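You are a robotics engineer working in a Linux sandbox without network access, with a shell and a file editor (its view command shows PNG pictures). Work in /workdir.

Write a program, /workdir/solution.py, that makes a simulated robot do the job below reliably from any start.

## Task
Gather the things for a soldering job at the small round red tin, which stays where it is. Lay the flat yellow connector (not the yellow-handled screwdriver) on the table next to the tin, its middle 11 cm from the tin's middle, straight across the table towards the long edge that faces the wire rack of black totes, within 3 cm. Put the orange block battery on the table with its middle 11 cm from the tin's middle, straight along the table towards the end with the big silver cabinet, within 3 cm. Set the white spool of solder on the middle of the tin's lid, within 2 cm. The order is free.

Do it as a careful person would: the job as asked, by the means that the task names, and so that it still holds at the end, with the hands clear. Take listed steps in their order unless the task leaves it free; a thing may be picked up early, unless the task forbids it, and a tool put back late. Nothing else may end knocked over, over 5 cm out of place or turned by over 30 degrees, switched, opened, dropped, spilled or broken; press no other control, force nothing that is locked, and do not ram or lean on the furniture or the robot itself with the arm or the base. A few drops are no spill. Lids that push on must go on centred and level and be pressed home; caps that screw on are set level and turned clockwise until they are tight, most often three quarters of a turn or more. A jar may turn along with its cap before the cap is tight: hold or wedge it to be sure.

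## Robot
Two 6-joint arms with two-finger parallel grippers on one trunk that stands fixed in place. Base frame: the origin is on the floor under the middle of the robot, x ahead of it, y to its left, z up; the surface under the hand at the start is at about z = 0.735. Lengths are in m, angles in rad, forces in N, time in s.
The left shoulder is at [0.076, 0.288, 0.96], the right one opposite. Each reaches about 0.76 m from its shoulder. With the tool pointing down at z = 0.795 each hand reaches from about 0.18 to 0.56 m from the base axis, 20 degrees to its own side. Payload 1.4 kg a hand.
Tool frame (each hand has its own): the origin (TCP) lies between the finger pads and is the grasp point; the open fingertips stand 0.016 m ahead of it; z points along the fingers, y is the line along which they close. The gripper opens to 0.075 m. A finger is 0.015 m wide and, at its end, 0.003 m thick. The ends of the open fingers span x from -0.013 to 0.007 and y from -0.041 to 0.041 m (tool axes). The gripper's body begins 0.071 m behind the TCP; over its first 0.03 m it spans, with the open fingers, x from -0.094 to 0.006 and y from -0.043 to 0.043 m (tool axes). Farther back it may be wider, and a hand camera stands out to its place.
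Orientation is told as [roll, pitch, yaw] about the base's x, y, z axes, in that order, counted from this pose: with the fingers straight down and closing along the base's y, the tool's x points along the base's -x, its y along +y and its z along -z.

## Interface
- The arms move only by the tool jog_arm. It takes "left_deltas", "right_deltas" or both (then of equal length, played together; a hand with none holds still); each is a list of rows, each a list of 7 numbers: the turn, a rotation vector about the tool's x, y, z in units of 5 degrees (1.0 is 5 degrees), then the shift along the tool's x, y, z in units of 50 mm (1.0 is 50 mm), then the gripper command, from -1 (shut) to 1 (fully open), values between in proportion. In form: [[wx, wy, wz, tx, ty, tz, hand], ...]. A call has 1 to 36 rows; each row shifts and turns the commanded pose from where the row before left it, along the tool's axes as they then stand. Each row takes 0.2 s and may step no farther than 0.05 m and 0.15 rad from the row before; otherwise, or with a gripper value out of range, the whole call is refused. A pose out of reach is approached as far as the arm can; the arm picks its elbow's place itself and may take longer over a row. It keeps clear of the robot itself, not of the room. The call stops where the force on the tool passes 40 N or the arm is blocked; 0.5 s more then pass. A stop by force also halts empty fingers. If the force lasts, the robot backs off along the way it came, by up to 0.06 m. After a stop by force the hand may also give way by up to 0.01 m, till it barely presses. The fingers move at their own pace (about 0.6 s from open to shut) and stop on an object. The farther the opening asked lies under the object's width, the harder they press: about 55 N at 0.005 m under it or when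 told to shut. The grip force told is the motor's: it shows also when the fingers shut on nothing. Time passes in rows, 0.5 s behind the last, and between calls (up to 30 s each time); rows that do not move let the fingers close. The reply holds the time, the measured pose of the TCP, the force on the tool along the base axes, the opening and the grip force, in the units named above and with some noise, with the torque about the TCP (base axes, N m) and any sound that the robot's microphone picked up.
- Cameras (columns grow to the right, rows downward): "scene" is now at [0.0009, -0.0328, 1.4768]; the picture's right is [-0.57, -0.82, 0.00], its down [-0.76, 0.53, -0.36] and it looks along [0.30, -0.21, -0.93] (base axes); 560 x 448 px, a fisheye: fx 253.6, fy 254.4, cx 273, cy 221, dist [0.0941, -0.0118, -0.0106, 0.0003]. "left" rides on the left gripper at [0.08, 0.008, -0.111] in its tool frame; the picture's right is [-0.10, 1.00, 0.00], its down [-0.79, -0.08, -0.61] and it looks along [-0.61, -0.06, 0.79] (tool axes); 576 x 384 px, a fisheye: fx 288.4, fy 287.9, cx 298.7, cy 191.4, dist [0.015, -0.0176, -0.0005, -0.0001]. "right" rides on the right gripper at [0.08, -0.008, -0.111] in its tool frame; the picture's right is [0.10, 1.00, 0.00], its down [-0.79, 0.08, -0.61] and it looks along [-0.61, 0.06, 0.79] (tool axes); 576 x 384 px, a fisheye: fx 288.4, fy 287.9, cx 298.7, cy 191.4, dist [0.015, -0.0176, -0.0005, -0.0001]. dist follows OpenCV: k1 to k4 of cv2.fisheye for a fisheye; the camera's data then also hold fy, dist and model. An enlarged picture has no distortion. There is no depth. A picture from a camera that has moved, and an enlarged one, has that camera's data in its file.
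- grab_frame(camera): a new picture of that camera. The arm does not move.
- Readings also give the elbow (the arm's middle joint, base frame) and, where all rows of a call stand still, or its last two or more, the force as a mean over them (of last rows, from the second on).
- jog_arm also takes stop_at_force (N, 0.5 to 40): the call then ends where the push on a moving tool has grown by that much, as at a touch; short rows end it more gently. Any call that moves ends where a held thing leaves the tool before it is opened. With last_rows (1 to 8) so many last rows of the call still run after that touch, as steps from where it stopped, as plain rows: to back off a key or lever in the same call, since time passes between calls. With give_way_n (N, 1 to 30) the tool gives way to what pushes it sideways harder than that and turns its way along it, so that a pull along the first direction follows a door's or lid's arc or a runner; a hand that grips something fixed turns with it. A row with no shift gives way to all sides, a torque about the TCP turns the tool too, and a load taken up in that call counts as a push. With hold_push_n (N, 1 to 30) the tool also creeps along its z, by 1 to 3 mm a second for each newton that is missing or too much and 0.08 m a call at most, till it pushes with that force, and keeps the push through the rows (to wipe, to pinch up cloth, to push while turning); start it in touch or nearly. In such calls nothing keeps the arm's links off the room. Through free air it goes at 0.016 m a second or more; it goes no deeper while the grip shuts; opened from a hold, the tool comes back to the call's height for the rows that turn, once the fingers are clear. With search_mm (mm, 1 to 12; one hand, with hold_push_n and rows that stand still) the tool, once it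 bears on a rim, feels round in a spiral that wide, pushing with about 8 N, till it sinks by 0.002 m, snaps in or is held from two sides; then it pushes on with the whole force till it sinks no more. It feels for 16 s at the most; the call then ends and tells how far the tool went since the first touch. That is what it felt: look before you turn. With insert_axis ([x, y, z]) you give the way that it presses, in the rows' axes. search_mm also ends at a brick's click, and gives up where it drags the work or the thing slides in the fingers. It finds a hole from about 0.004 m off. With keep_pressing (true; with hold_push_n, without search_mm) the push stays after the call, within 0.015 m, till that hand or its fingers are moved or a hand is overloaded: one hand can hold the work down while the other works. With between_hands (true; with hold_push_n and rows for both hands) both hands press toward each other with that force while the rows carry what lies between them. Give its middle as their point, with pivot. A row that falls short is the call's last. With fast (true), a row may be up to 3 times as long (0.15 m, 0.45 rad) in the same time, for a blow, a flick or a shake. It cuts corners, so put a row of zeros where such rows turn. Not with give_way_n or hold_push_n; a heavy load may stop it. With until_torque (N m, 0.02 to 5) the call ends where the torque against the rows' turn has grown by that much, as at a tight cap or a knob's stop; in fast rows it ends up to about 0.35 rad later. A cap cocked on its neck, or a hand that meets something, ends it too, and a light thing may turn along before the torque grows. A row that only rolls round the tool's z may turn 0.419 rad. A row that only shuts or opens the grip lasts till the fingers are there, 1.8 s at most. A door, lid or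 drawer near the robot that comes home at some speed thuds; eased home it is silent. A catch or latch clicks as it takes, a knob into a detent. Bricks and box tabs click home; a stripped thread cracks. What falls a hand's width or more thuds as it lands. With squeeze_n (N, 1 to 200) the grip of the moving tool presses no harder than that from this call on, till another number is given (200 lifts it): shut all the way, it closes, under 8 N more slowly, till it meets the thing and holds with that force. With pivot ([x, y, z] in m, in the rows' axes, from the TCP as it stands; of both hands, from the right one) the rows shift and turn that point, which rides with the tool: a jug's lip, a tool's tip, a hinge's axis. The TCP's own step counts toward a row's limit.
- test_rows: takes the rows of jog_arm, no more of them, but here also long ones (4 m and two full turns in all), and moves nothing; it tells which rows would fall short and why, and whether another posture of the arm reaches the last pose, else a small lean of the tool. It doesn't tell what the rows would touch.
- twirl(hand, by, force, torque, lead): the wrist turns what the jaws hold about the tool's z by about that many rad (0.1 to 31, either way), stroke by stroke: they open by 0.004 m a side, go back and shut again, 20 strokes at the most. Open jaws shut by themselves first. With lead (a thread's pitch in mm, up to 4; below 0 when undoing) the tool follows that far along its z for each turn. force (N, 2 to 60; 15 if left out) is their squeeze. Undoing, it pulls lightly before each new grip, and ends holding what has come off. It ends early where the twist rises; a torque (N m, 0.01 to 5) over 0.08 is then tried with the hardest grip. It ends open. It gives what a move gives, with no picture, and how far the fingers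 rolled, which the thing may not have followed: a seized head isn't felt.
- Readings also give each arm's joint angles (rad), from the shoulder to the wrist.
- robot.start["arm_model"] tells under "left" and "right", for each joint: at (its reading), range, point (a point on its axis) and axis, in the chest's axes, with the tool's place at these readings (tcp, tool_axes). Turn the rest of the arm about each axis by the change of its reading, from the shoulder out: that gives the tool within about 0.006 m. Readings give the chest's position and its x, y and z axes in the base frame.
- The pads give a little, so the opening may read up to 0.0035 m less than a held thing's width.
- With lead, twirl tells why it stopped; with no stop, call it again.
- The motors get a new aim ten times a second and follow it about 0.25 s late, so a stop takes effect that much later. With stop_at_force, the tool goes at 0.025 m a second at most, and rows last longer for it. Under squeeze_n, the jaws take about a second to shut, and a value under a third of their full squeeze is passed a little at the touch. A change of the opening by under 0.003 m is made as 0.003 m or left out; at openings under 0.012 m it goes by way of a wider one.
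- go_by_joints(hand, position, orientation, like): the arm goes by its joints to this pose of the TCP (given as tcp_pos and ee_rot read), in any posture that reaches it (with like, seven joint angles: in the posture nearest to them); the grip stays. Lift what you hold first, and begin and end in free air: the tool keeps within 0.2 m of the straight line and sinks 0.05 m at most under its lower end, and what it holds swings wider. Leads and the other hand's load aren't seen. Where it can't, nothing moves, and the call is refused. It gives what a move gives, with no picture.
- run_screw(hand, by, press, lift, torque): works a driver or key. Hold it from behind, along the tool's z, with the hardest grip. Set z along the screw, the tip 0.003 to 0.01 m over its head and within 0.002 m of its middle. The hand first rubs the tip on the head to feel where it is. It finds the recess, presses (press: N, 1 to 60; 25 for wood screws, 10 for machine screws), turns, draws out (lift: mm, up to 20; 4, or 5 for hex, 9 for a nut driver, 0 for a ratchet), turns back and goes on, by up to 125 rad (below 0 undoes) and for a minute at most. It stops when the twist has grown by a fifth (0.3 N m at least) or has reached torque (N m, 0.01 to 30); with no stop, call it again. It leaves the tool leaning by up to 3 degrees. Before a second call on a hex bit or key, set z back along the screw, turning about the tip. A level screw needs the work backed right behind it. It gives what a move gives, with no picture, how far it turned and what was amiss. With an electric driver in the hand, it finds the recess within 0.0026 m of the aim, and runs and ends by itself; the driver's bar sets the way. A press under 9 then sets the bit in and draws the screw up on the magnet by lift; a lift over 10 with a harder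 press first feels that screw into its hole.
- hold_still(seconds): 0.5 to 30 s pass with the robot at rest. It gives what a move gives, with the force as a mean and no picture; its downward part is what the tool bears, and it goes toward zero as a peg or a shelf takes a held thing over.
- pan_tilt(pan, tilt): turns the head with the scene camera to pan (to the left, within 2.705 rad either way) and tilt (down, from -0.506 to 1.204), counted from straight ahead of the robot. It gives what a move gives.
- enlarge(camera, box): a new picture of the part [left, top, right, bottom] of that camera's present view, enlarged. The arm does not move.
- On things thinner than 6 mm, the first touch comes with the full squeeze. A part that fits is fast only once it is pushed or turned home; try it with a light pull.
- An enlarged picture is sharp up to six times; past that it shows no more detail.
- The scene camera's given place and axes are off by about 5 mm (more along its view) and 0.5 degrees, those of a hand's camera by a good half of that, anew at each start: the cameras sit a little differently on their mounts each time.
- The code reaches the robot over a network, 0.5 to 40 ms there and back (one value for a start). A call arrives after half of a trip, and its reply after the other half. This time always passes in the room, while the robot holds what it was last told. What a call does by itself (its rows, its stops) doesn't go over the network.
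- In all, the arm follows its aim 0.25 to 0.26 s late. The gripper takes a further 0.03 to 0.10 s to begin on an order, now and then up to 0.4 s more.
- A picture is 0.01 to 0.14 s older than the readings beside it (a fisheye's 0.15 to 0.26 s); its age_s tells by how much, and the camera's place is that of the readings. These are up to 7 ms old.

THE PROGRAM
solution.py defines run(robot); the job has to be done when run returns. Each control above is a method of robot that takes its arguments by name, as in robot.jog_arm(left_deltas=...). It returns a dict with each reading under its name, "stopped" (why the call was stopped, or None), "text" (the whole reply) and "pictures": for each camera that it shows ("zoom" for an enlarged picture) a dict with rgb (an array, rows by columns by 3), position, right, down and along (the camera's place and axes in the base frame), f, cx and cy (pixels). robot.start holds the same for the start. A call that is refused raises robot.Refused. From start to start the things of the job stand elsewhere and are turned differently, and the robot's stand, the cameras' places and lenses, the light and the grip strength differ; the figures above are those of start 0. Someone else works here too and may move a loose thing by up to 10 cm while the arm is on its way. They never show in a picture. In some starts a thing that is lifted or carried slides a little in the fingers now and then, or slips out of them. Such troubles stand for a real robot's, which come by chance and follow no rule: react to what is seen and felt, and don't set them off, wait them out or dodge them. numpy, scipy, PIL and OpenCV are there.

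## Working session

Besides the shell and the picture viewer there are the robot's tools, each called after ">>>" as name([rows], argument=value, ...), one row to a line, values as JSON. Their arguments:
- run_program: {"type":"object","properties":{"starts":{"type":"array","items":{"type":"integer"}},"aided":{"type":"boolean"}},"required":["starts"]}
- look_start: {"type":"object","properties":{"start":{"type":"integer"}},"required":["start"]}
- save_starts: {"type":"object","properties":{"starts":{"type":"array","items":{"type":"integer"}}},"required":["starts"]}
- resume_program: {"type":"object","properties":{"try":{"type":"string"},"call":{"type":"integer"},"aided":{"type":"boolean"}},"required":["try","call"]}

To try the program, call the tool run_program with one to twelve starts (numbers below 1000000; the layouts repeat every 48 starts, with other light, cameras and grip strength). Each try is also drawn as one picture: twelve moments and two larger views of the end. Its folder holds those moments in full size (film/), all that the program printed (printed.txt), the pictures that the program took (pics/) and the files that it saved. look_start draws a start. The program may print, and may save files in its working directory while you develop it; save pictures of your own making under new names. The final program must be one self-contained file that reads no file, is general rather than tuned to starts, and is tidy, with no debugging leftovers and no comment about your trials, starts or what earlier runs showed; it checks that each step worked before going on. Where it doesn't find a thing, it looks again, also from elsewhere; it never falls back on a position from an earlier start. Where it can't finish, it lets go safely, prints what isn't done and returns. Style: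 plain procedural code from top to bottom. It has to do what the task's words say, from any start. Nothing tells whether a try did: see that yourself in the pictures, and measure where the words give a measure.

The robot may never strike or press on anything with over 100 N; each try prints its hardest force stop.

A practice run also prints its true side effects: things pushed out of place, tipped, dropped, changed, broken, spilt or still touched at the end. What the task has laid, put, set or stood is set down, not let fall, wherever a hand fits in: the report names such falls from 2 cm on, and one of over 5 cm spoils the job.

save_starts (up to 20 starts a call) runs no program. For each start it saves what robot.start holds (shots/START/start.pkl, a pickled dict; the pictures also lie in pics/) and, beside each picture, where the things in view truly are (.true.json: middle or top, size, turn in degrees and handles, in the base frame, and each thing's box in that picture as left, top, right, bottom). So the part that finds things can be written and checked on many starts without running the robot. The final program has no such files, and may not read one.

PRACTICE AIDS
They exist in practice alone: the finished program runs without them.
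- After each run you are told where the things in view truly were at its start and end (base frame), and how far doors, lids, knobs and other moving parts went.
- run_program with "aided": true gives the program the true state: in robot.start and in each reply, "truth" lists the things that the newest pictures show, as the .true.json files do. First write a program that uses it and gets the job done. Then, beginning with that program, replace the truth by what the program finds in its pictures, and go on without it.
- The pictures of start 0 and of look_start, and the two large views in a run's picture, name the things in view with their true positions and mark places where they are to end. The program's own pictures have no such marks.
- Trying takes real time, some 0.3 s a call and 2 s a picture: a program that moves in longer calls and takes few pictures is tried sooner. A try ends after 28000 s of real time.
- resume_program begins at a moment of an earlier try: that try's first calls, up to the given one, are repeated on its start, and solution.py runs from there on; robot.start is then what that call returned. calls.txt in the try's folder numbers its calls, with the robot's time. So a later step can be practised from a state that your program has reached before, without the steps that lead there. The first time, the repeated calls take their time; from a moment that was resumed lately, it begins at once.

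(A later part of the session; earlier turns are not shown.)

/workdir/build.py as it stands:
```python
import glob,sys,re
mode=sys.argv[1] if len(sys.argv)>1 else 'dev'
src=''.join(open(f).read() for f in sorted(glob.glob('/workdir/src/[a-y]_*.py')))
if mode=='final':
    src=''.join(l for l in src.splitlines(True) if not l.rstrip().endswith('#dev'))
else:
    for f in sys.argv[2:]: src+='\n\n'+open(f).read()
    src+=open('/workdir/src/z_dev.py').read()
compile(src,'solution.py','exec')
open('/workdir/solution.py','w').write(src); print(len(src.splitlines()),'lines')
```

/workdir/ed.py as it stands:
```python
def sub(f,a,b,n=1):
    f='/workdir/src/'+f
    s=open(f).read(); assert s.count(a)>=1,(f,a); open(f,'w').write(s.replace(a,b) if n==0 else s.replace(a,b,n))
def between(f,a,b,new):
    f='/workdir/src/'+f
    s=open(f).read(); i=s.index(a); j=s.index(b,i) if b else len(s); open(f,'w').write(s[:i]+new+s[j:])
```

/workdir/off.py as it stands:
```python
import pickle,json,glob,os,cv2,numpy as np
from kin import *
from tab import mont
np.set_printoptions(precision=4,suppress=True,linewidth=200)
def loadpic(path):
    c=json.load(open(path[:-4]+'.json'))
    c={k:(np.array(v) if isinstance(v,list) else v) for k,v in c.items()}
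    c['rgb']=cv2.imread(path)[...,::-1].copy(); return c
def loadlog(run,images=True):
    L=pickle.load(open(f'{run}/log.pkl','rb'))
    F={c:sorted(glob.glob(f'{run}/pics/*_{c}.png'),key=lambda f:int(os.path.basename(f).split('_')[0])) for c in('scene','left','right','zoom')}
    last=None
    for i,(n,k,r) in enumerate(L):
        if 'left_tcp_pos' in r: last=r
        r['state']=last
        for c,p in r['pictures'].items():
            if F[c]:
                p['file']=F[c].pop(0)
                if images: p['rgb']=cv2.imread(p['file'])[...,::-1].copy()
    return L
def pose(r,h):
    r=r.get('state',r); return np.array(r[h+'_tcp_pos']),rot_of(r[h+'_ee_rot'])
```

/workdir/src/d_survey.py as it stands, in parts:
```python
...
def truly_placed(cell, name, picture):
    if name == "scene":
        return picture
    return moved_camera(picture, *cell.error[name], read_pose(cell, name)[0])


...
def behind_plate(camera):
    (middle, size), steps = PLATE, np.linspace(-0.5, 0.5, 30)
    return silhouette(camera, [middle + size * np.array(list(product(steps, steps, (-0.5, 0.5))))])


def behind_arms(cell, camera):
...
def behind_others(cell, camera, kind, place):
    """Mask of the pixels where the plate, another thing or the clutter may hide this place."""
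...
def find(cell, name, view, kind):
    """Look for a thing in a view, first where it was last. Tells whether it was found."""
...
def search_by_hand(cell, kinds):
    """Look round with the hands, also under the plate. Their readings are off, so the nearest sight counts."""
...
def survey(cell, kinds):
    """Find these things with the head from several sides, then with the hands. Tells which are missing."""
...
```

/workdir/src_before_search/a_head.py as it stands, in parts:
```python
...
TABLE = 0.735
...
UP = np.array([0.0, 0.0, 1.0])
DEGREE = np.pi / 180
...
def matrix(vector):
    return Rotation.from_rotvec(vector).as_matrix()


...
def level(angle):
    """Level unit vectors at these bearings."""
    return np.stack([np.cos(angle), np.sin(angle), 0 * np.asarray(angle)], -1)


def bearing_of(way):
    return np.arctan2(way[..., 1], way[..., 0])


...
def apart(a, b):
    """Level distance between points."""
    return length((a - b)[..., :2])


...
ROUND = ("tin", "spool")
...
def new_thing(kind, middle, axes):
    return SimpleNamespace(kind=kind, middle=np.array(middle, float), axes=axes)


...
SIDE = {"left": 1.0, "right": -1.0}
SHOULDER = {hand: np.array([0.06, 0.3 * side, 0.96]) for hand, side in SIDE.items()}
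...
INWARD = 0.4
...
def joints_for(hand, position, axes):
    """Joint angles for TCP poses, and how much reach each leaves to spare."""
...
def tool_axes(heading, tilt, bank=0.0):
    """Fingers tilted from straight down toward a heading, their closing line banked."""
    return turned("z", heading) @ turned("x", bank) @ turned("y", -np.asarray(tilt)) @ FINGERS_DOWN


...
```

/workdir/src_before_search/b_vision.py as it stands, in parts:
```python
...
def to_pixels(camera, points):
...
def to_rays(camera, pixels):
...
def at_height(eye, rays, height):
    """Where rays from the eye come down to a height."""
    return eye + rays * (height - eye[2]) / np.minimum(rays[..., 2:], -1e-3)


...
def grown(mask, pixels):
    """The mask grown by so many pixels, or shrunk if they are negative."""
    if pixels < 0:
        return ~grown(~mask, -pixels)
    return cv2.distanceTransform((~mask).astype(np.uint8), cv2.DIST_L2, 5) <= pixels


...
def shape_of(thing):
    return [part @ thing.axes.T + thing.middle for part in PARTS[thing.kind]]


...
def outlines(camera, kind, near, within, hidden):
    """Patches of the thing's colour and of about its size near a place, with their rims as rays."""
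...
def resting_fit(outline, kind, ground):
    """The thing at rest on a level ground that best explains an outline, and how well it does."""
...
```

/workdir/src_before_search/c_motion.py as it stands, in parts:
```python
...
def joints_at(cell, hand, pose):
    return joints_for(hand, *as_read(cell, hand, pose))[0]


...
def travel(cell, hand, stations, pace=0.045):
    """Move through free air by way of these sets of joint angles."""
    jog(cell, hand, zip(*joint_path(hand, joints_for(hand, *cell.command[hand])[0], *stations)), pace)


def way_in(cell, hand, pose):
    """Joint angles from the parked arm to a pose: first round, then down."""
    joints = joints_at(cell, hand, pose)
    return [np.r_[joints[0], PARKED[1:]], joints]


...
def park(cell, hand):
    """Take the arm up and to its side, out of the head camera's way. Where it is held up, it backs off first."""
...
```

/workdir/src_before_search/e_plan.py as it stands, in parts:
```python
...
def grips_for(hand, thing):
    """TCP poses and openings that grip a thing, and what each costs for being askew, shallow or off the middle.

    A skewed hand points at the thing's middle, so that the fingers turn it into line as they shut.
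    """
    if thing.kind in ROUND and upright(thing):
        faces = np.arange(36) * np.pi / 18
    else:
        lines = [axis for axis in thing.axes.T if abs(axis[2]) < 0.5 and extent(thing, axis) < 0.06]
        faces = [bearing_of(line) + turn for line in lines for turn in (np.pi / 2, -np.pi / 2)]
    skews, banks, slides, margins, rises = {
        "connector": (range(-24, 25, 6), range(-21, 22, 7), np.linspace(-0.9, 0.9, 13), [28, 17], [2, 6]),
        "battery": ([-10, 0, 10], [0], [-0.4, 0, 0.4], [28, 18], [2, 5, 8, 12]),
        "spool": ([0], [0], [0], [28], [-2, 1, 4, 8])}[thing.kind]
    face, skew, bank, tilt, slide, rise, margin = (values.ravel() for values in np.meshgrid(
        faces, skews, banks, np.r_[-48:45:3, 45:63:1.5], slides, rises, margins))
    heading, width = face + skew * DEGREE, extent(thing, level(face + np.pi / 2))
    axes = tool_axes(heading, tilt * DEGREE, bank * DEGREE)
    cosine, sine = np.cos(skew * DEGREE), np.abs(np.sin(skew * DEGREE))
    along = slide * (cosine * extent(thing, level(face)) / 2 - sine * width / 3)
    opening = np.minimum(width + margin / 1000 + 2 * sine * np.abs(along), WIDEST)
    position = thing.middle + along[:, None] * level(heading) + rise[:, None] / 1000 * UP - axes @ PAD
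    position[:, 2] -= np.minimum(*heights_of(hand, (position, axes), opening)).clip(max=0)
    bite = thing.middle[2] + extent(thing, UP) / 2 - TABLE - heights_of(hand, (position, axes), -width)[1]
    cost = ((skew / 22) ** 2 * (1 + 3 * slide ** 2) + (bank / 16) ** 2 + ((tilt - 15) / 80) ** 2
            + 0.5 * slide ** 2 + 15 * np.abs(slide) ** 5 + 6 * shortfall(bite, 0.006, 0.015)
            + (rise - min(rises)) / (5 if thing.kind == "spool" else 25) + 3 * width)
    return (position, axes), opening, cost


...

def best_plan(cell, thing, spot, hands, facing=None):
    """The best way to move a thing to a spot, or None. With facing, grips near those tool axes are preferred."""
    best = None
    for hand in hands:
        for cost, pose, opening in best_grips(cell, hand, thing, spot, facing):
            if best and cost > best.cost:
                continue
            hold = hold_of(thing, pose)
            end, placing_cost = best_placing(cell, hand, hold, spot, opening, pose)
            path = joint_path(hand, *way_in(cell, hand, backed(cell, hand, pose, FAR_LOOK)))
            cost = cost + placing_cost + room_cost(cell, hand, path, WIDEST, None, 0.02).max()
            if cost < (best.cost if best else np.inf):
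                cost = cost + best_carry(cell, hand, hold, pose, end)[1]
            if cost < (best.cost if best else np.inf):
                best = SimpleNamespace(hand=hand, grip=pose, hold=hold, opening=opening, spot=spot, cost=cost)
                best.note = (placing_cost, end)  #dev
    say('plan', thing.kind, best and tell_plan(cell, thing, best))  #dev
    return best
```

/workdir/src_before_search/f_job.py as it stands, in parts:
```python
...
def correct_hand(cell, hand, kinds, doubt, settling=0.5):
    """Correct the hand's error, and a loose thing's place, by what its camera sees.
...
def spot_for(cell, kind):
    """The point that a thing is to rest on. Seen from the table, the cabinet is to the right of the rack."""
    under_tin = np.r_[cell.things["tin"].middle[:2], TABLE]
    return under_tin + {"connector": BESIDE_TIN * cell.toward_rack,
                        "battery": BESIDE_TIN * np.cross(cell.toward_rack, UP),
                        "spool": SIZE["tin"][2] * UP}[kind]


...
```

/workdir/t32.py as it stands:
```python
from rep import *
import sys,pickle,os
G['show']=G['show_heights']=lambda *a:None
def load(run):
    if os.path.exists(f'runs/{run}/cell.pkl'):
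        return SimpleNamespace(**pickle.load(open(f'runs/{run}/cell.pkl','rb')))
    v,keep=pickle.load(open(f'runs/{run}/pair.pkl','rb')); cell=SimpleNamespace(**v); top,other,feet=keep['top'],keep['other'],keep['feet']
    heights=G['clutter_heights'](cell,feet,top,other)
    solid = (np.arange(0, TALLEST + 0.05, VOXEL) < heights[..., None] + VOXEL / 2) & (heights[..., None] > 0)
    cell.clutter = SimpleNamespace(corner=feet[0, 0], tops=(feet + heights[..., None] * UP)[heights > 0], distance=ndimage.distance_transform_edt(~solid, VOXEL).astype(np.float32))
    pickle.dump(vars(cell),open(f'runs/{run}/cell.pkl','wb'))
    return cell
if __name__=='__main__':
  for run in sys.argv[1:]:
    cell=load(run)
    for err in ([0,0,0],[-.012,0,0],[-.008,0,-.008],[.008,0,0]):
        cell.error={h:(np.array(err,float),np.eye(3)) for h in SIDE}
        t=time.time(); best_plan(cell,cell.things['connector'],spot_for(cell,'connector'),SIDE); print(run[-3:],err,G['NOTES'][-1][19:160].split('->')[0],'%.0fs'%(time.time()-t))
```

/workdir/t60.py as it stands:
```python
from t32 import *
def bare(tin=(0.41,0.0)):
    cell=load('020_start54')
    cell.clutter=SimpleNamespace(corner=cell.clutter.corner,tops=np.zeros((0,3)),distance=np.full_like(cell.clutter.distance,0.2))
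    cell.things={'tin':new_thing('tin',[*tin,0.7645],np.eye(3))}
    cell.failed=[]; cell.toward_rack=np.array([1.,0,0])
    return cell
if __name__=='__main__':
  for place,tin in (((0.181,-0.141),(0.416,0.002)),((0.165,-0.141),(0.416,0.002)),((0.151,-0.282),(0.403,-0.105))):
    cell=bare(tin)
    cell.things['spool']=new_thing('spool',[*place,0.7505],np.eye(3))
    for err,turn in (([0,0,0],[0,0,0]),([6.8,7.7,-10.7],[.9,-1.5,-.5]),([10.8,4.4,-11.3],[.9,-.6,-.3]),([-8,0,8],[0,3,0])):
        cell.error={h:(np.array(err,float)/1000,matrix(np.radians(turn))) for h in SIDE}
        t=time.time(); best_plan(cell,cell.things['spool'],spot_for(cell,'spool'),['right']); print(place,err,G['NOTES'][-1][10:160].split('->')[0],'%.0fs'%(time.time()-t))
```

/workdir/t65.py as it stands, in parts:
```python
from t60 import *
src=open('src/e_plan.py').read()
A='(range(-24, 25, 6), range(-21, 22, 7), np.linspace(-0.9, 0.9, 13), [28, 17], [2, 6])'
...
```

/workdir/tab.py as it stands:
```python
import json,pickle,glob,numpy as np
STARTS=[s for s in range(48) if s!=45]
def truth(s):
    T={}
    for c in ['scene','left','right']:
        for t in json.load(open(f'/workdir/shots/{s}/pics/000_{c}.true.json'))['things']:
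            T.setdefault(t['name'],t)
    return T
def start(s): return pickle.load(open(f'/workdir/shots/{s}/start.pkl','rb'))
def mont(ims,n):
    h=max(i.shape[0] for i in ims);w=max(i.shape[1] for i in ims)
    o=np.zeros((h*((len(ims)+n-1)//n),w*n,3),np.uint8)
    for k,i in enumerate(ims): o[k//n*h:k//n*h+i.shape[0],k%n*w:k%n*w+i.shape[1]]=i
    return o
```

```bash
cd /workdir && grep -v "   ease\|   down\|warp\|  off \|saw tin\|both\|find scene [tsb]\|  hold " runs/051_start246/notes.txt | awk '/plan connector/{on=1} on' | grep -v "spool\|battery" | cut -c1-175 | head -70
```

```text
[42] plan connector right cost 10.7 (place 0.9) [708.8 -58.8 756.5] head 4 tilt 51 bank 14 pad [-9.3 -3.   9.3] open 60 gaps [ 5.3 15.6 12.3] spare 9 -> [ 521.8 -115.6  760.3]
[47]   error [-3.3 11.5  2. ] [ 4.9 -4.8 -1.9]
[51]   error [-3.1 11.3 -0.2] [ 4.7 -5.1 -2. ]
[55]   error [-1.6 10.5  2.6] [ 4.8 -4.9 -2.1]
[60]   error [-0.8  9.8  3. ] [ 4.8 -4.8 -2.1]
[62]   lowered [ 0.5 -0.8  1.4] height 14.977296157475672 spare 41.006436070564035 [ 0.1 -1.7  1.4]
[63]   grip 0.025 55.8
[66]   held at [382.9  67.6 785.4] yaw -63   0.92
[66]   placing 0.04 [ 418.7 -217.1  764.8] head 30 tilt 14 bank -0
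[69]   error [ 3.  -2.2  6.4] [ 2.8 -7.3 -2.8]
[71]   held at [ 424.4 -225.3  847.4] yaw -61   0.98
[71]   placing 0.05 [ 418.7 -217.   765.2] head 30 tilt 14 bank 0
[88]   touch [ 0.4 -0.2 -0.6]
[100] find scene connector [726.6 -57.1 746. ] yaw -14  1.0
[112] plan connector right cost 10.9 (place 1.1) [708.9 -58.6 756.5] head 4 tilt 51 bank 14 pad [-9.3 -3.   9.3] open 60 gaps [ 5.4 15.1 12.3] spare 9 -> [ 527.  -118.6  760.3
[115]   saw connector (0.96, 'colour', array([ 2.1,  2.2, 17.3,  2.4, -4.8, -0.4, -0.4,  1.2,  0.1]))
[115]   error [ 2.1  2.2 17.3] [ 2.4 -4.8 -0.4]
[115] plan connector right cost 18.6 (place 0.9) [708.5 -57.6 759.6] head 4 tilt 52 bank 21 pad [-9.3 -3.  12.6] open 60 gaps [ 5.9 15.5  9.7] spare 4 -> [ 517.1 -108.6  763.3
[118]   saw connector (0.65, 'colour', array([-1.5, -1.3, -0.3,  0.1, -0.2, -0.1,  0.4,  0.6, -0.2]))
[118]   saw connector (0.66, 'colour', array([-1.4, -1.2, -0. , -0.1, -0.2, -0.1,  0.3,  0.2, -0.3]))
[118]   error [ 0.7  1.1 17.3] [ 2.3 -5.  -0.5]
[122]   saw connector (0.76, 'colour', array([-8.5, -2.2,  4.3,  0.4,  0.3, -0.2,  1.8,  1.1,  1.1]))
[122]   saw connector (0.72, 'colour', array([-8.8, -2.7,  4.4,  0.3,  0.3, -0.2,  1.8,  0.5,  0.9]))
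[122]   error [-7.8 -1.1 21.6] [ 2.7 -4.7 -0.7]
[122] plan connector right cost 26.0 (place 1.1) [696.  -57.7 759.3] head 5 tilt 53 bank 21 pad [-23.2  -7.5  12.3] open 58 gaps [ 2.9 11.   9.3] spare 5 -> [ 522.1 -132.2  76
[129]   saw connector (-0.69, 'colour', array([ -1.3,  -1.4, -19. ,   0.4,   1.8,  -0.2,   0.3,   0.3,   0.7]))
[129]   unseen connector hidden
[132]   lowered [ 6.8  2.2 -4.2] height -1.3877787807814457e-14 spare 5.074783154664364 [ 9.   3.1 -0.7]
[133]   grip 0.0 46.9
[133] SETBACK the connector is not in the fingers
[134] STOP right None [-4.3 -1.2 -4.9] [13.4  4.5 33.7]
[144] find scene connector [732.3 -47.5 746. ] yaw -21  1.0
[156] plan connector right cost 14.8 (place 1.4) [708.9 -41.6 757.2] head -15 tilt 53 bank 21 pad [-16.1  -1.7  10.2] open 46 gaps [ 7.7 32.4  7.2] spare 9 -> [ 524.1 -124.4  
[159]   saw connector (0.95, 'colour', array([-1.3,  3.5, 13.8,  2.3, -5.8,  0.4,  0.2, -0.8,  1.3]))
[159]   error [-1.3  3.5 13.8] [ 2.3 -5.8  0.4]
[159] plan connector right cost 23.5 (place 1.5) [698.5 -40.1 759.1] head -14 tilt 56 bank 21 pad [-26.8  -2.8  12.4] open 60 gaps [ 8.1 22.1  1.1] spare 5 -> [ 519.9 -134.2  
[162]   saw connector (1.0, 'colour', array([ 1.7, -2.3, -0.7,  0.4, -0.1, -0.5, -0.3,  0.8, -0.2]))
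[162]   error [ 0.3  1.2 13.1] [ 2.8 -6.  -0.1]
[166]   saw connector (0.97, 'colour', array([-12.9,  -0.5,   4.6,  -0.4,  -0.9,  -0. ,   2.8,   0.5,  -0.6]))
[166]   error [-12.5   0.8  17.7] [ 2.4 -6.8 -0.1]
[166] plan connector None
[166] SETBACK there is no room to grip the connector
[176] find scene connector [732.  -47.8 746. ] yaw -21  1.0
[188] plan connector right cost 16.2 (place 1.6) [703.4 -40.2 756.1] head -15 tilt 56 bank 14 pad [-21.4  -2.3   9.5] open 59 gaps [11.2 26.1  0. ] spare 7 -> [ 521.7 -129.2  
[192]   saw connector (0.96, 'colour', array([-1.2,  3.6, 13. ,  2.7, -5.7,  0.5,  0.2, -0.8,  1.3]))
[192]   error [-1.2  3.6 13. ] [ 2.7 -5.7  0.5]
[192] plan connector right cost 25.4 (place 1.6) [698.3 -40.5 757.9] head -14 tilt 56 bank 21 pad [-26.8  -2.8  11.3] open 49 gaps [ 8.3 22.8  0. ] spare 6 -> [ 519.9 -134.2  
[195]   saw connector (0.98, 'colour', array([-10.4,  -3.7,   5.9,   0.2,  -0.2,  -0.2,   2.1,   1.5,  -0.7]))
[195]   error [-11.6  -0.1  18.9] [ 2.9 -5.9  0.3]
[195] plan connector None
[195] SETBACK there is no room to grip the connector
[205] find scene connector [732.  -47.8 746. ] yaw -21  1.0
[217] plan connector right cost 18.9 (place 1.4) [703.4 -40.6 757.8] head -15 tilt 50 bank 21 pad [-21.4  -2.3  10.4] open 48 gaps [10.  32.3 14.8] spare 7 -> [ 522.3 -129.3  
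[220]   saw connector (0.96, 'colour', array([-0.3,  5. , 12.9,  2. , -5.9,  0.1,  0.9, -0.3,  1. ]))
[220]   error [-0.3  5.  12.9] [ 2.  -5.9  0.1]
[220] plan connector right cost 28.2 (place 1.5) [699.  -39.8 757.3] head -14 tilt 54 bank 21 pad [-26.8  -2.8  10.5] open 49 gaps [ 9.6 26.   3.4] spare 3 -> [ 520.  -134.3  
[223]   saw connector (1.0, 'colour', array([ 1.4, -2.4, -0.3,  0.5,  0. , -0.5, -0.3,  0.7, -0.3]))
[223]   error [ 1.1  2.6 12.7] [ 2.5 -5.9 -0.4]
[227]   saw connector (0.98, 'colour', array([-11.8,  -1.1,   5.1,  -0.5,  -0.7,  -0.1,   2.4,   0. ,  -0.7]))
[227]   error [-10.7   1.5  17.7] [ 2.  -6.6 -0.5]
[227] plan connector None
[227] SETBACK there is no room to grip the connector
[237] find scene connector [732.  -47.8 746. ] yaw -21  1.0
[249] plan connector right cost 20.3 (place 1.6) [703.4 -40.2 756.1] head -15 tilt 56 bank 14 pad [-21.4  -2.3   9.5] open 59 gaps [11.7 26.   0. ] spare 7 -> [ 521.6 -129.3  
[253]   error [10.3  4.1 -1.3] [ 1.4 -4.2 -0.2]
[257]   error [ 3.6  0.8 -6.1] [ 0.9 -8.  -1.4]
[261]   error [ 3.6 -0.6 -7.2] [ 0.9 -7.9 -1.3]
[263]   lowered [-0.4 -0.   0.9] height 4.871354238140668 spare 207.74330046229335 [-0.2 -0.7  3.3]
[264]   grip 0.0553 56.3
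[267]   held at [ 228.4 -174.6  781. ] yaw -1   0.87
```

```bash
cd /workdir && cat > t66.py <<'EOF'
from t60 import *
src=open('src/e_plan.py').read()
A='([0], [0], [0], [28], [-2, 1, 4, 8])'
for b in (A,'([0], [0], [0, -0.2, -0.35], [28], [-2, 1, 4, 8])'):
  exec(src.replace(A,b),G)
  for place,tin in (((0.16,-0.141),(0.416,0.002)),((0.151,-0.282),(0.403,-0.105))):
    cell=bare(tin)
    cell.things['spool']=new_thing('spool',[*place,0.7505],np.eye(3))
    for err,turn in (([0,0,0],[0,0,0]),([6.8,7.7,-10.7],[.9,-1.5,-.5]),([10.8,4.4,-11.3],[.9,-.6,-.3]),([3.6,0,-7],[1,-8,-1])):
        cell.error={h:(np.array(err,float)/1000,matrix(np.radians(turn))) for h in SIDE}
        t=time.time(); G['best_plan'](cell,cell.things['spool'],spot_for(cell,'spool'),['right']); print(place,err,G['NOTES'][-1][10:160].split('->')[0],'%.0fs'%(time.time()-t))
EOF
python t66.py
```

```text
(0.16, -0.141) [0, 0, 0] pool right cost 4.6 (place 1.4) [ 161.7 -141.   756.4] head -0 tilt -42 bank 0 pad [ 0.  0. -2.] open 75 gaps [126.  131.8  11.2] spare 195  2s
(0.16, -0.141) [6.8, 7.7, -10.7] pool right cost 13.2 (place 1.4) [ 162.1 -141.   756.3] head -0 tilt -45 bank 0 pad [ 0.  0. -2.] open 75 gaps [125.4 132.2   5. ] spare 191  1s
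(0.16, -0.141) [10.8, 4.4, -11.3] pool None 1s
(0.16, -0.141) [3.6, 0, -7] pool right cost 8.8 (place 1.6) [ 161.3 -141.   756.5] head -0 tilt -39 bank 0 pad [ 0.  0. -2.] open 75 gaps [126.9 131.7  17.5] spare 183  1s
(0.151, -0.282) [0, 0, 0] pool right cost 7.7 (place 1.3) [ 153.1 -282.   756.3] head -0 tilt -45 bank 0 pad [ 0.  0. -2.] open 75 gaps [146.6 147.6   5. ] spare 234  1s
(0.151, -0.282) [6.8, 7.7, -10.7] pool None 1s
(0.151, -0.282) [10.8, 4.4, -11.3] pool None 1s
(0.151, -0.282) [3.6, 0, -7] pool None 1s
(0.16, -0.141) [0, 0, 0] pool right cost 4.6 (place 1.4) [ 161.7 -141.   756.4] head -0 tilt -42 bank 0 pad [ 0.  0. -2.] open 75 gaps [126.  131.8  11.2] spare 195  2s
(0.16, -0.141) [6.8, 7.7, -10.7] pool right cost 13.4 (place 1.4) [ 161.7 -141.   756.4] head -0 tilt -42 bank 0 pad [ 0.  0. -2.] open 75 gaps [126.  131.8  11.2] spare 200  2s
(0.16, -0.141) [10.8, 4.4, -11.3] pool None 2s
(0.16, -0.141) [3.6, 0, -7] pool right cost 8.8 (place 1.6) [ 161.3 -141.   756.5] head -0 tilt -39 bank 0 pad [ 0.  0. -2.] open 75 gaps [126.9 131.7  17.5] spare 183  2s
(0.151, -0.282) [0, 0, 0] pool right cost 7.7 (place 1.3) [ 153.1 -282.   756.3] head -0 tilt -45 bank 0 pad [ 0.  0. -2.] open 75 gaps [146.6 147.6   5. ] spare 234  2s
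(0.151, -0.282) [6.8, 7.7, -10.7] pool None 2s
(0.151, -0.282) [10.8, 4.4, -11.3] pool None 1s
(0.151, -0.282) [3.6, 0, -7] pool None 2s
```

```bash
cd /workdir && sed -i "s/for b in (A,'(\[0\], \[0\], \[0, -0.2, -0.35\]/for b in ('([0], [0], [0, 0.2, 0.35]/; s/\[-2, 1, 4, 8\])'):/[-2, 1, 4, 8])',):/" t66.py && python t66.py
```

```text
(0.16, -0.141) [0, 0, 0] pool right cost 3.3 (place 1.3) [ 171.  -141.   756.5] head -0 tilt -36 bank 0 pad [10.1  0.  -2. ] open 75 gaps [120.4 122.9  23.7] spare 205  3s
(0.16, -0.141) [6.8, 7.7, -10.7] pool right cost 5.7 (place 1.3) [ 171.9 -141.   756.4] head -0 tilt -42 bank 0 pad [10.1  0.  -2. ] open 75 gaps [118.4 122.9  11.2] spare 191  2s
(0.16, -0.141) [10.8, 4.4, -11.3] pool right cost 9.5 (place 1.3) [ 171.9 -141.   756.4] head -0 tilt -42 bank 0 pad [10.1  0.  -2. ] open 75 gaps [118.4 122.9  11.2] spare 196  2s
(0.16, -0.141) [3.6, 0, -7] pool right cost 4.0 (place 1.5) [ 171.4 -141.   756.5] head -0 tilt -39 bank 0 pad [10.1  0.  -2. ] open 75 gaps [119.3 122.8  17.5] spare 174  2s
(0.151, -0.282) [0, 0, 0] pool right cost 4.3 (place 1.2) [ 162.4 -282.   756.5] head -0 tilt -39 bank 0 pad [10.1  0.  -2. ] open 75 gaps [141.4 139.3  17.5] spare 244  2s
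(0.151, -0.282) [6.8, 7.7, -10.7] pool right cost 12.3 (place 1.3) [ 163.3 -282.   756.3] head -0 tilt -45 bank 0 pad [10.1  0.  -2. ] open 75 gaps [140.2 139.7   5. ] spare 229  2s
(0.151, -0.282) [10.8, 4.4, -11.3] pool None 1s
(0.151, -0.282) [3.6, 0, -7] pool right cost 7.5 (place 1.4) [ 162.4 -282.   756.5] head -0 tilt -39 bank 0 pad [10.1  0.  -2. ] open 75 gaps [141.4 139.3  17.5] spare 223  2s
```

```bash
cd /workdir && cat > e3.py <<'EOF'
from ed import *
sub('e_plan.py','"spool": ([0], [0], [0], [28], [-2, 1, 4, 8])}[thing.kind]','"spool": ([0], [0], [-0.35, 0, 0.35], [28], [-2, 1, 4, 8])}[thing.kind]')
sub('e_plan.py','''            + (rise - min(rises)) / (5 if thing.kind == "spool" else 25) + 3 * width)
''','''            + (rise - min(rises)) / 25 + 3 * width)
    if thing.kind in ROUND:
        cost = cost + 30 * slide ** 2 + (rise - min(rises)) / 6
''')
EOF
python e3.py && python build.py dev
```

```text
1789 lines
```

>>> run_program(starts=[198,260])

```text
start 198: the program ran to its end; ended at 369 s after 242 calls; force stops 0; side effects: none; picture: runs/056_start198/film.png
truly, at the start (base frame, m): thermocouple connector middle [0.713, -0.055, 0.746], turned -104.0 degrees; work table top [0.59, -0.2, 0.735], turned -90.0 degrees; block battery middle [0.372, 0.074, 0.759], turned 117.0 degrees; solder spool middle [0.214, -0.178, 0.75], turned 102.0 degrees; flux tin lid middle [0.41, -0.1, 0.788], turned -90.0 degrees; laptop lid middle [0.408, 0.467, 0.871], turned to 107.0 degrees (shut 0.0, open 135.0); blower rotor middle [0.225, 0.442, 1.144], turned to 0.0 degrees (shut 0.0, open 360.0); blower stand middle [0.187, 0.489, 0.948], turned -90.0 degrees; flux tin middle [0.41, -0.1, 0.763], turned -90.0 degrees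; splice connector middle [0.325, 0.32, 0.74], turned -70.0 degrees; blower lead middle [0.097, 0.567, 1.007]; motor connector middle [0.525, -0.314, 0.745], turned -90.0 degrees; inline regulator middle [0.097, 0.567, 0.863], turned -90.0 degrees; rubber grommet middle [0.379, 0.275, 0.738], turned -90.0 degrees; usb cable middle [0.461, 0.325, 0.737]; usb plug middle [0.416, 0.594, 0.738], turned 80.0 degrees
truly, at the end (base frame, m): thermocouple connector middle [0.53, -0.092, 0.746], turned -29.0 degrees; work table top [0.59, -0.2, 0.735], turned -90.0 degrees; block battery middle [0.415, -0.209, 0.759], turned 121.0 degrees; solder spool middle [0.413, -0.104, 0.81], turned 25.0 degrees; flux tin lid middle [0.41, -0.1, 0.788], turned -90.0 degrees; blower rotor middle [0.225, 0.442, 1.144], turned to 0.0 degrees (shut 0.0, open 360.0)
truly, parts that move: laptop lid turns from 0 (shut) to 135 (open) degrees: 107 at the start, 107 to 107 on the way, 107 at the end; blower rotor turns from 0 (shut) to 360 (open) degrees: 0 at the start, 0 to 0 on the way, 0 at the end; carton lid turns from 0 (shut) to 150 (open) degrees: -0 at the start, -0 to -0 on the way, -0 at the end
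The connector, the battery and the spool are in place.

start 260: the program ran to its end; ended at 441 s after 278 calls; force stops 0; side effects: none; picture: runs/056_start260/film.png
truly, at the start (base frame, m): thermocouple connector middle [0.718, 0.033, 0.746], turned -104.0 degrees; work table top [0.59, -0.2, 0.735], turned -90.0 degrees; block battery middle [0.379, 0.089, 0.759], turned -32.0 degrees; solder spool middle [0.189, -0.229, 0.75], turned 46.0 degrees; flux tin lid middle [0.41, -0.1, 0.788], turned -90.0 degrees; flux tin middle [0.41, -0.1, 0.763], turned -90.0 degrees; rubber grommet middle [0.379, 0.275, 0.738], turned -90.0 degrees; motor connector middle [0.525, -0.314, 0.745], turned -90.0 degrees; splice connector middle [0.325, 0.32, 0.74], turned -70.0 degrees; data plug middle [0.526, 0.235, 0.739], turned -90.0 degrees; usb cable middle [0.461, 0.325, 0.737]; power adapter middle [0.606, 0.052, 0.749], turned 60.0 degrees; stepper motor middle [0.63, -0.055, 0.764], turned -80.0 degrees; laptop lid middle [0.408, 0.467, 0.871], turned to 107.0 degrees (shut 0.0, open 135.0); usb plug middle [0.658, 0.11, 0.738], turned -80.0 degrees; blower rotor middle [0.225, 0.442, 1.144], turned to 0.0 degrees (shut 0.0, open 360.0)
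truly, at the end (base frame, m): thermocouple connector middle [0.527, -0.093, 0.746], turned 160.0 degrees; work table top [0.59, -0.2, 0.735], turned -90.0 degrees; block battery middle [0.418, -0.204, 0.759], turned -40.0 degrees; solder spool middle [0.409, -0.097, 0.81], turned -7.0 degrees; flux tin lid middle [0.41, -0.1, 0.788], turned -90.0 degrees; blower rotor middle [0.225, 0.442, 1.144], turned to 0.0 degrees (shut 0.0, open 360.0)
truly, parts that move: laptop lid turns from 0 (shut) to 135 (open) degrees: 107 at the start, 107 to 107 on the way, 107 at the end; blower rotor turns from 0 (shut) to 360 (open) degrees: 0 at the start, 0 to 0 on the way, 0 at the end; carton lid turns from 0 (shut) to 150 (open) degrees: -0 at the start, -0 to -0 on the way, -0 at the end
Setback: stopped in row 14 (left hand): the held thing left the tool; the commanded pose is now the measured one.
The connector, the battery and the spool are in place.
```

```bash
cd /workdir && sed -n 186,200p runs/055_start198/calls.txt; cat > x_resume.py <<'EOF'
plain_new_cell = new_cell


def new_cell(robot):
    start = dict(robot.hold_still(seconds=0.5))
    start["pictures"] = {hand: robot.grab_frame(camera=hand)["pictures"][hand] for hand in SIDE}
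    robot.start = start
    return plain_new_cell(robot)
EOF
python build.py dev x_resume.py
```

```text
186 304.2 s hold_still
187 304.2 s enlarge
188 308.0 s hold_still
189 308.0 s enlarge
190 310.4 s jog_arm
191 312.7 s jog_arm
192 320.4 s jog_arm
193 321.5 s jog_arm
194 322.2 s go_by_joints
195 323.2 s pan_tilt
196 323.2 s grab_frame
197 324.4 s enlarge
198 324.5 s enlarge
199 327.0 s enlarge
200 329.7 s enlarge
1799 lines
```

>>> resume_program(try="055_start198", call=194)

```text
start 198: the program ran to its end; ended at 623 s after 158 calls; force stops 0; side effects: none; picture: runs/057_start198/film.png
truly, at the start (base frame, m): thermocouple connector middle [0.713, -0.055, 0.746], turned -104.0 degrees; work table top [0.59, -0.2, 0.735], turned -90.0 degrees; block battery middle [0.372, 0.074, 0.759], turned 117.0 degrees; solder spool middle [0.214, -0.178, 0.75], turned 102.0 degrees; flux tin lid middle [0.41, -0.1, 0.788], turned -90.0 degrees; laptop lid middle [0.408, 0.467, 0.871], turned to 107.0 degrees (shut 0.0, open 135.0); blower rotor middle [0.225, 0.442, 1.144], turned to 0.0 degrees (shut 0.0, open 360.0); blower stand middle [0.187, 0.489, 0.948], turned -90.0 degrees; flux tin middle [0.41, -0.1, 0.763], turned -90.0 degrees; splice connector middle [0.325, 0.32, 0.74], turned -70.0 degrees; blower lead middle [0.097, 0.567, 1.007]; motor connector middle [0.525, -0.314, 0.745], turned -90.0 degrees; inline regulator middle [0.097, 0.567, 0.863], turned -90.0 degrees; rubber grommet middle [0.379, 0.275, 0.738], turned -90.0 degrees; usb cable middle [0.461, 0.325, 0.737]; usb plug middle [0.416, 0.594, 0.738], turned 80.0 degrees
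truly, at the end (base frame, m): thermocouple connector middle [0.535, -0.091, 0.746], turned -31.0 degrees; work table top [0.59, -0.2, 0.735], turned -90.0 degrees; block battery middle [0.415, -0.209, 0.759], turned 121.0 degrees; flux tin lid middle [0.41, -0.1, 0.788], turned -90.0 degrees; blower rotor middle [0.225, 0.442, 1.144], turned to 0.0 degrees (shut 0.0, open 360.0)
truly, parts that move: laptop lid turns from 0 (shut) to 135 (open) degrees: 107 at the start, 107 to 107 on the way, 107 at the end; blower rotor turns from 0 (shut) to 360 (open) degrees: 0 at the start, 0 to 0 on the way, 0 at the end; carton lid turns from 0 (shut) to 150 (open) degrees: -0 at the start, -0 to -0 on the way, -0 at the end
Stopped: there is no safe way to move the spool.
Not done: spool.
```

```bash
cd /workdir && grep -v "   ease\|   down\|warp\|  off \|find scene [tbc]" runs/057_start198/notes.txt | cut -c1-190 | head -70
```

```text
[21] rack 179.8 [np.int64(0), np.int64(5671)]
[35] find scene spool None 0.58
[54] find scene spool None 0.58
[68] find scene spool None 0.58
[84] find left spool None 0.58
[104] find left spool None 0.58
[124] find right spool None 0.58
[143] find right spool [ 131.7 -253.2  750.5] yaw -2  0.85
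[159] plan spool None
[159] plan spool None
[159] plan spool None
[159] plan spool None
[159] STOPPED there is no safe way to move the spool
```

```bash
cd /workdir && cat > e3.py <<'EOF'
from ed import *
between('d_survey.py','def search_by_hand(cell, kinds):','def survey(cell, kinds):','''def search_by_hand(cell, kinds):
    """Look round with the hands, also under the plate. Their readings are off, so the nearest sight counts."""
    sights = []
    for hand in SIDE:
        inward = -SIDE[hand] * INWARD
        position = SHOULDER[hand] + 0.3 * level(inward) + 0.02 * UP
        travel(cell, hand, way_in(cell, hand, (position, tool_axes(inward, 0.0))))
        if "tin" in cell.things:
            facing = tool_axes(bearing_of(cell.things["tin"].middle - position), 0.0)
            travel(cell, hand, [joints_at(cell, hand, (position, facing))])
            correct_hand(cell, hand, ["tin"], 1)
        for turn in -1.85, 1.85:
            travel(cell, hand, [joints_for(hand, position, tool_axes(inward + turn, -15 * DEGREE))[0]])
            cell.readings = cell.robot.hold_still(seconds=0.5)
            view = truly_placed(cell, hand, cell.robot.grab_frame(camera=hand)["pictures"][hand])
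            sights += [(cell.things.pop(kind), view["position"]) for kind in kinds if find(cell, hand, view, kind)]
        park(cell, hand)
    for thing, _ in sorted(sights, key=lambda sight: -apart(sight[0].middle, sight[1])):
        cell.things[thing.kind] = thing


''')
EOF
python e3.py && python build.py dev x_resume.py
```

```text
1805 lines
```

>>> resume_program(try="055_start198", call=194)

```text
start 198: the program ran to its end; ended at 580 s after 148 calls; force stops 0; side effects: none; picture: runs/058_start198/film.png
truly, at the start (base frame, m): thermocouple connector middle [0.713, -0.055, 0.746], turned -104.0 degrees; work table top [0.59, -0.2, 0.735], turned -90.0 degrees; block battery middle [0.372, 0.074, 0.759], turned 117.0 degrees; solder spool middle [0.214, -0.178, 0.75], turned 102.0 degrees; flux tin lid middle [0.41, -0.1, 0.788], turned -90.0 degrees; laptop lid middle [0.408, 0.467, 0.871], turned to 107.0 degrees (shut 0.0, open 135.0); blower rotor middle [0.225, 0.442, 1.144], turned to 0.0 degrees (shut 0.0, open 360.0); blower stand middle [0.187, 0.489, 0.948], turned -90.0 degrees; flux tin middle [0.41, -0.1, 0.763], turned -90.0 degrees; splice connector middle [0.325, 0.32, 0.74], turned -70.0 degrees; blower lead middle [0.097, 0.567, 1.007]; motor connector middle [0.525, -0.314, 0.745], turned -90.0 degrees; inline regulator middle [0.097, 0.567, 0.863], turned -90.0 degrees; rubber grommet middle [0.379, 0.275, 0.738], turned -90.0 degrees; usb cable middle [0.461, 0.325, 0.737]; usb plug middle [0.416, 0.594, 0.738], turned 80.0 degrees
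truly, at the end (base frame, m): thermocouple connector middle [0.535, -0.091, 0.746], turned -31.0 degrees; work table top [0.59, -0.2, 0.735], turned -90.0 degrees; block battery middle [0.415, -0.209, 0.759], turned 121.0 degrees; flux tin lid middle [0.41, -0.1, 0.788], turned -90.0 degrees; blower rotor middle [0.225, 0.442, 1.144], turned to 0.0 degrees (shut 0.0, open 360.0)
truly, parts that move: laptop lid turns from 0 (shut) to 135 (open) degrees: 107 at the start, 107 to 107 on the way, 107 at the end; blower rotor turns from 0 (shut) to 360 (open) degrees: 0 at the start, 0 to 0 on the way, 0 at the end
Not done: spool.
```

```bash
cd /workdir && grep -v "   ease\|   down\|warp\|  off \|find scene [bc]" runs/058_start198/notes.txt | cut -c1-190 | head -70
```

```text
[15] find scene tin [423.4 -95.  764.5] yaw -1  0.97
[21] rack 179.8 [np.int64(0), np.int64(5579)]
[35] find scene spool None 0.58
[36] find scene tin [418.5 -91.1 764.5] yaw 0  0.98
[54] find scene spool None 0.58
[68] find scene spool None 0.58
[73]   saw tin (0.99, 'colour', array([-0.1, 11.1, -1.8,  3. ,  0.4,  1. ,  0. ,  0. ,  0. ]))
[73]   error [-0.1 11.1 -1.8] [3.  0.4 1. ]
[88] find left spool None 0.58
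[104] find left spool None 0.58
[113]   saw tin (0.89, 'colour', array([ 4.9, 15. , -2.9,  3.6, -7.1,  1.8,  0. ,  0. ,  0. ]))
[113]   error [ 4.9 15.  -2.9] [ 3.6 -7.1  1.8]
[129] find right spool None 0.58
[145] find right spool None 0.58
```

```bash
cd /workdir && sed -n 108,148p runs/058_start198/calls.txt | awk '{printf "%s:%s ",$1,$4}'; python - <<'EOF'
import pickle
L=pickle.load(open('/workdir/runs/058_start198/log.pkl','rb'))
print([(i,n) for i,(n,k,r) in enumerate(L) if i>108])
EOF
ls runs/058_start198/pics | wc -l; ls runs/058_start198/pics | grep -v json | grep right
```

```text
108:pan_tilt 109:grab_frame 110:enlarge 111:enlarge 112:enlarge 113:enlarge 114:jog_arm 115:hold_still 116:enlarge 117:jog_arm 118:hold_still 119:enlarge 120:jog_arm 121:jog_arm 122:jog_arm 123:jog_arm 124:jog_arm 125:hold_still 126:enlarge 127:jog_arm 128:jog_arm 129:jog_arm 130:jog_arm 131:hold_still 132:enlarge 133:jog_arm 134:jog_arm 135:jog_arm 136:jog_arm 137:jog_arm 138:hold_still 139:enlarge 140:jog_arm 141:jog_arm 142:hold_still 143:hold_still 144:enlarge 145:jog_arm 146:jog_arm 147:jog_arm 148:jog_arm [(109, 'jog_arm'), (110, 'jog_arm'), (111, 'hold_still'), (112, 'enlarge'), (113, 'jog_arm'), (114, 'jog_arm'), (115, 'hold_still'), (116, 'grab_frame'), (117, 'enlarge'), (118, 'enlarge'), (119, 'enlarge'), (120, 'enlarge'), (121, 'enlarge'), (122, 'enlarge'), (123, 'enlarge'), (124, 'enlarge'), (125, 'enlarge'), (126, 'enlarge'), (127, 'enlarge'), (128, 'enlarge'), (129, 'jog_arm'), (130, 'jog_arm'), (131, 'hold_still'), (132, 'grab_frame'), (133, 'enlarge'), (134, 'enlarge'), (135, 'enlarge'), (136, 'enlarge'), (137, 'enlarge'), (138, 'enlarge'), (139, 'enlarge'), (140, 'enlarge'), (141, 'enlarge'), (142, 'enlarge'), (143, 'enlarge'), (144, 'enlarge'), (145, 'jog_arm'), (146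, 'jog_arm'), (147, 'jog_arm'), (148, 'go_by_joints')]
210
228_right.png
347_right.png
365_right.png
```

```bash
cd /workdir && ls runs/058_start198/pics | grep -v json | tail -32 | tr '\n' ' '; python - <<'EOF'
import cv2,numpy as np,glob
d='/workdir/runs/058_start198/pics/'
a=np.hstack([cv2.imread(d+f) for f in('347_right.png','365_right.png')])
zs=sorted(glob.glob(d+'*_zoom.png'),key=lambda f:int(f.split('/')[-1].split('_')[0]))[-24:]
zs=[cv2.resize(cv2.imread(z),(144,144)) for z in zs]
b=np.vstack([np.hstack(zs[i:i+8]) for i in (0,8,16)])
cv2.imwrite('/workdir/pics/a.jpg',np.vstack([a,b]))
EOF
```

```text
329_zoom.png 330_zoom.png 331_zoom.png 332_zoom.png 333_zoom.png 343_zoom.png 347_right.png 348_zoom.png 350_zoom.png 351_zoom.png 352_zoom.png 353_zoom.png 354_zoom.png 355_zoom.png 356_zoom.png 357_zoom.png 358_zoom.png 359_zoom.png 361_zoom.png 365_right.png 366_zoom.png 367_zoom.png 368_zoom.png 369_zoom.png 370_zoom.png 371_zoom.png 372_zoom.png 373_zoom.png 374_zoom.png 375_zoom.png 376_zoom.png 377_zoom.png 
```

View /workdir/pics/a.jpg

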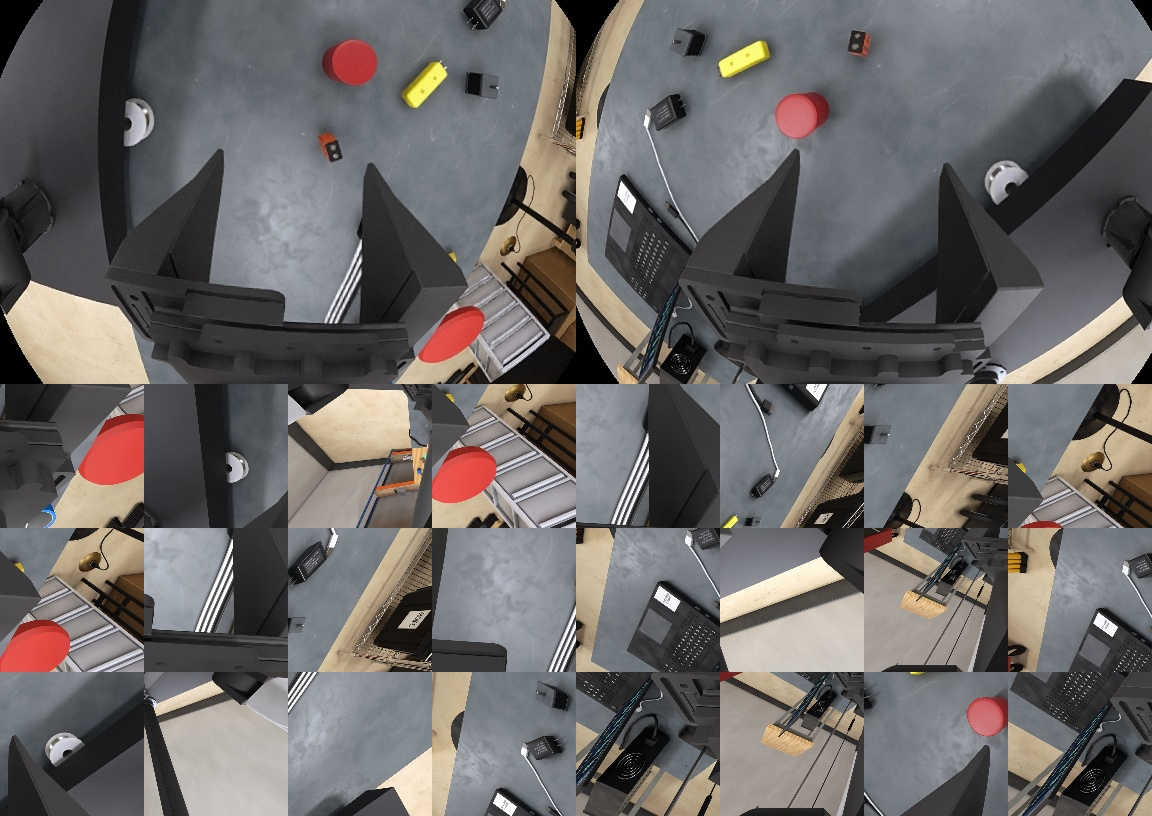

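```bash
cd /workdir && cat > t67.py <<'EOF'
from t60 import *
from off import loadpic
L=pickle.load(open('runs/058_start198/log.pkl','rb'))
d='runs/058_start198/pics/'
cell=bare((0.4185,-0.0911)); cell.clutter=None
cell.error={h:(np.zeros(3),np.eye(3)) for h in SIDE}
ims=[]
for err in ((np.array([4.9,15,-2.9])/1000,matrix(np.radians([3.6,-7.1,1.8]))),(np.zeros(3),np.eye(3))):
  cell.error['right']=err
  for i,f in ((115,'350_zoom.png'),(131,'370_zoom.png')):
    cell.readings=L[i][2]
    close=truly_placed(cell,'right',loadpic(d+f))
    place=at_height(close['position'],to_rays(close,np.array(close['rgb'].shape[1::-1])/2),TABLE+0.02)
    hidden=behind_arms(cell,close)|behind_others(cell,close,'spool',place)
    im=close['rgb'].copy(); im[hidden&~grown(hidden,-2)]=(0,0,255); pl=behind_plate(close); im[pl&~grown(pl,-2)]=(255,0,0)
    best=(0,None)
    for o in outlines(close,'spool',place,0.08,hidden):
        s,t=resting_fit(o,'spool',TABLE); print(f,o.patch.sum(),round(s,2),t and t.middle*1000)
        if s>best[0]: best=(s,t)
    if best[1]:
        for part in shape_of(best[1]): cv2.polylines(im,[cv2.convexHull(to_pixels(close,part).round().astype(np.int32))],True,(255,0,255),1)
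    ims.append(cv2.resize(im,(480,480)))
cv2.imwrite('pics/a.jpg',np.hstack(ims)[...,::-1])
EOF
python t67.py
```

```text
350_zoom.png 3704 0.32 [ 163.5 -200.6  750.5]
350_zoom.png 4516 0.44 [ 163.6 -200.7  750.5]
350_zoom.png 5678 0.47 [ 163.6 -200.2  750.5]
350_zoom.png 6123 0.46 [ 163.7 -199.9  750.5]
350_zoom.png 6958 0.23 [ 172.9 -195.6  750.5]
370_zoom.png 5230 0.16 [ 178.7 -227.9  750.5]
370_zoom.png 6423 0.2 [ 178.8 -227.8  750.5]
370_zoom.png 8588 0.11 [ 190.7 -226.5  750.5]
370_zoom.png 9431 0.13 [ 190.6 -227.2  750.5]
370_zoom.png 10277 0.16 [ 190.7 -227.3  750.5]
350_zoom.png 4516 0.4 [ 119.7 -224.2  764. ]
350_zoom.png 5678 0.32 [ 130.7 -221.6  750.5]
350_zoom.png 6123 0.42 [ 130.7 -221.7  750.5]
350_zoom.png 6958 0.55 [ 130.7 -221.7  750.5]
370_zoom.png 5230 0.84 [ 131.7 -251.9  750.5]
370_zoom.png 6423 0.72 [ 131.9 -251.9  750.5]
370_zoom.png 8588 0.31 [ 145.5 -251.5  750.5]
370_zoom.png 9431 0.41 [ 145.4 -251.6  750.5]
370_zoom.png 10277 0.52 [ 145.5 -251.6  750.5]
```

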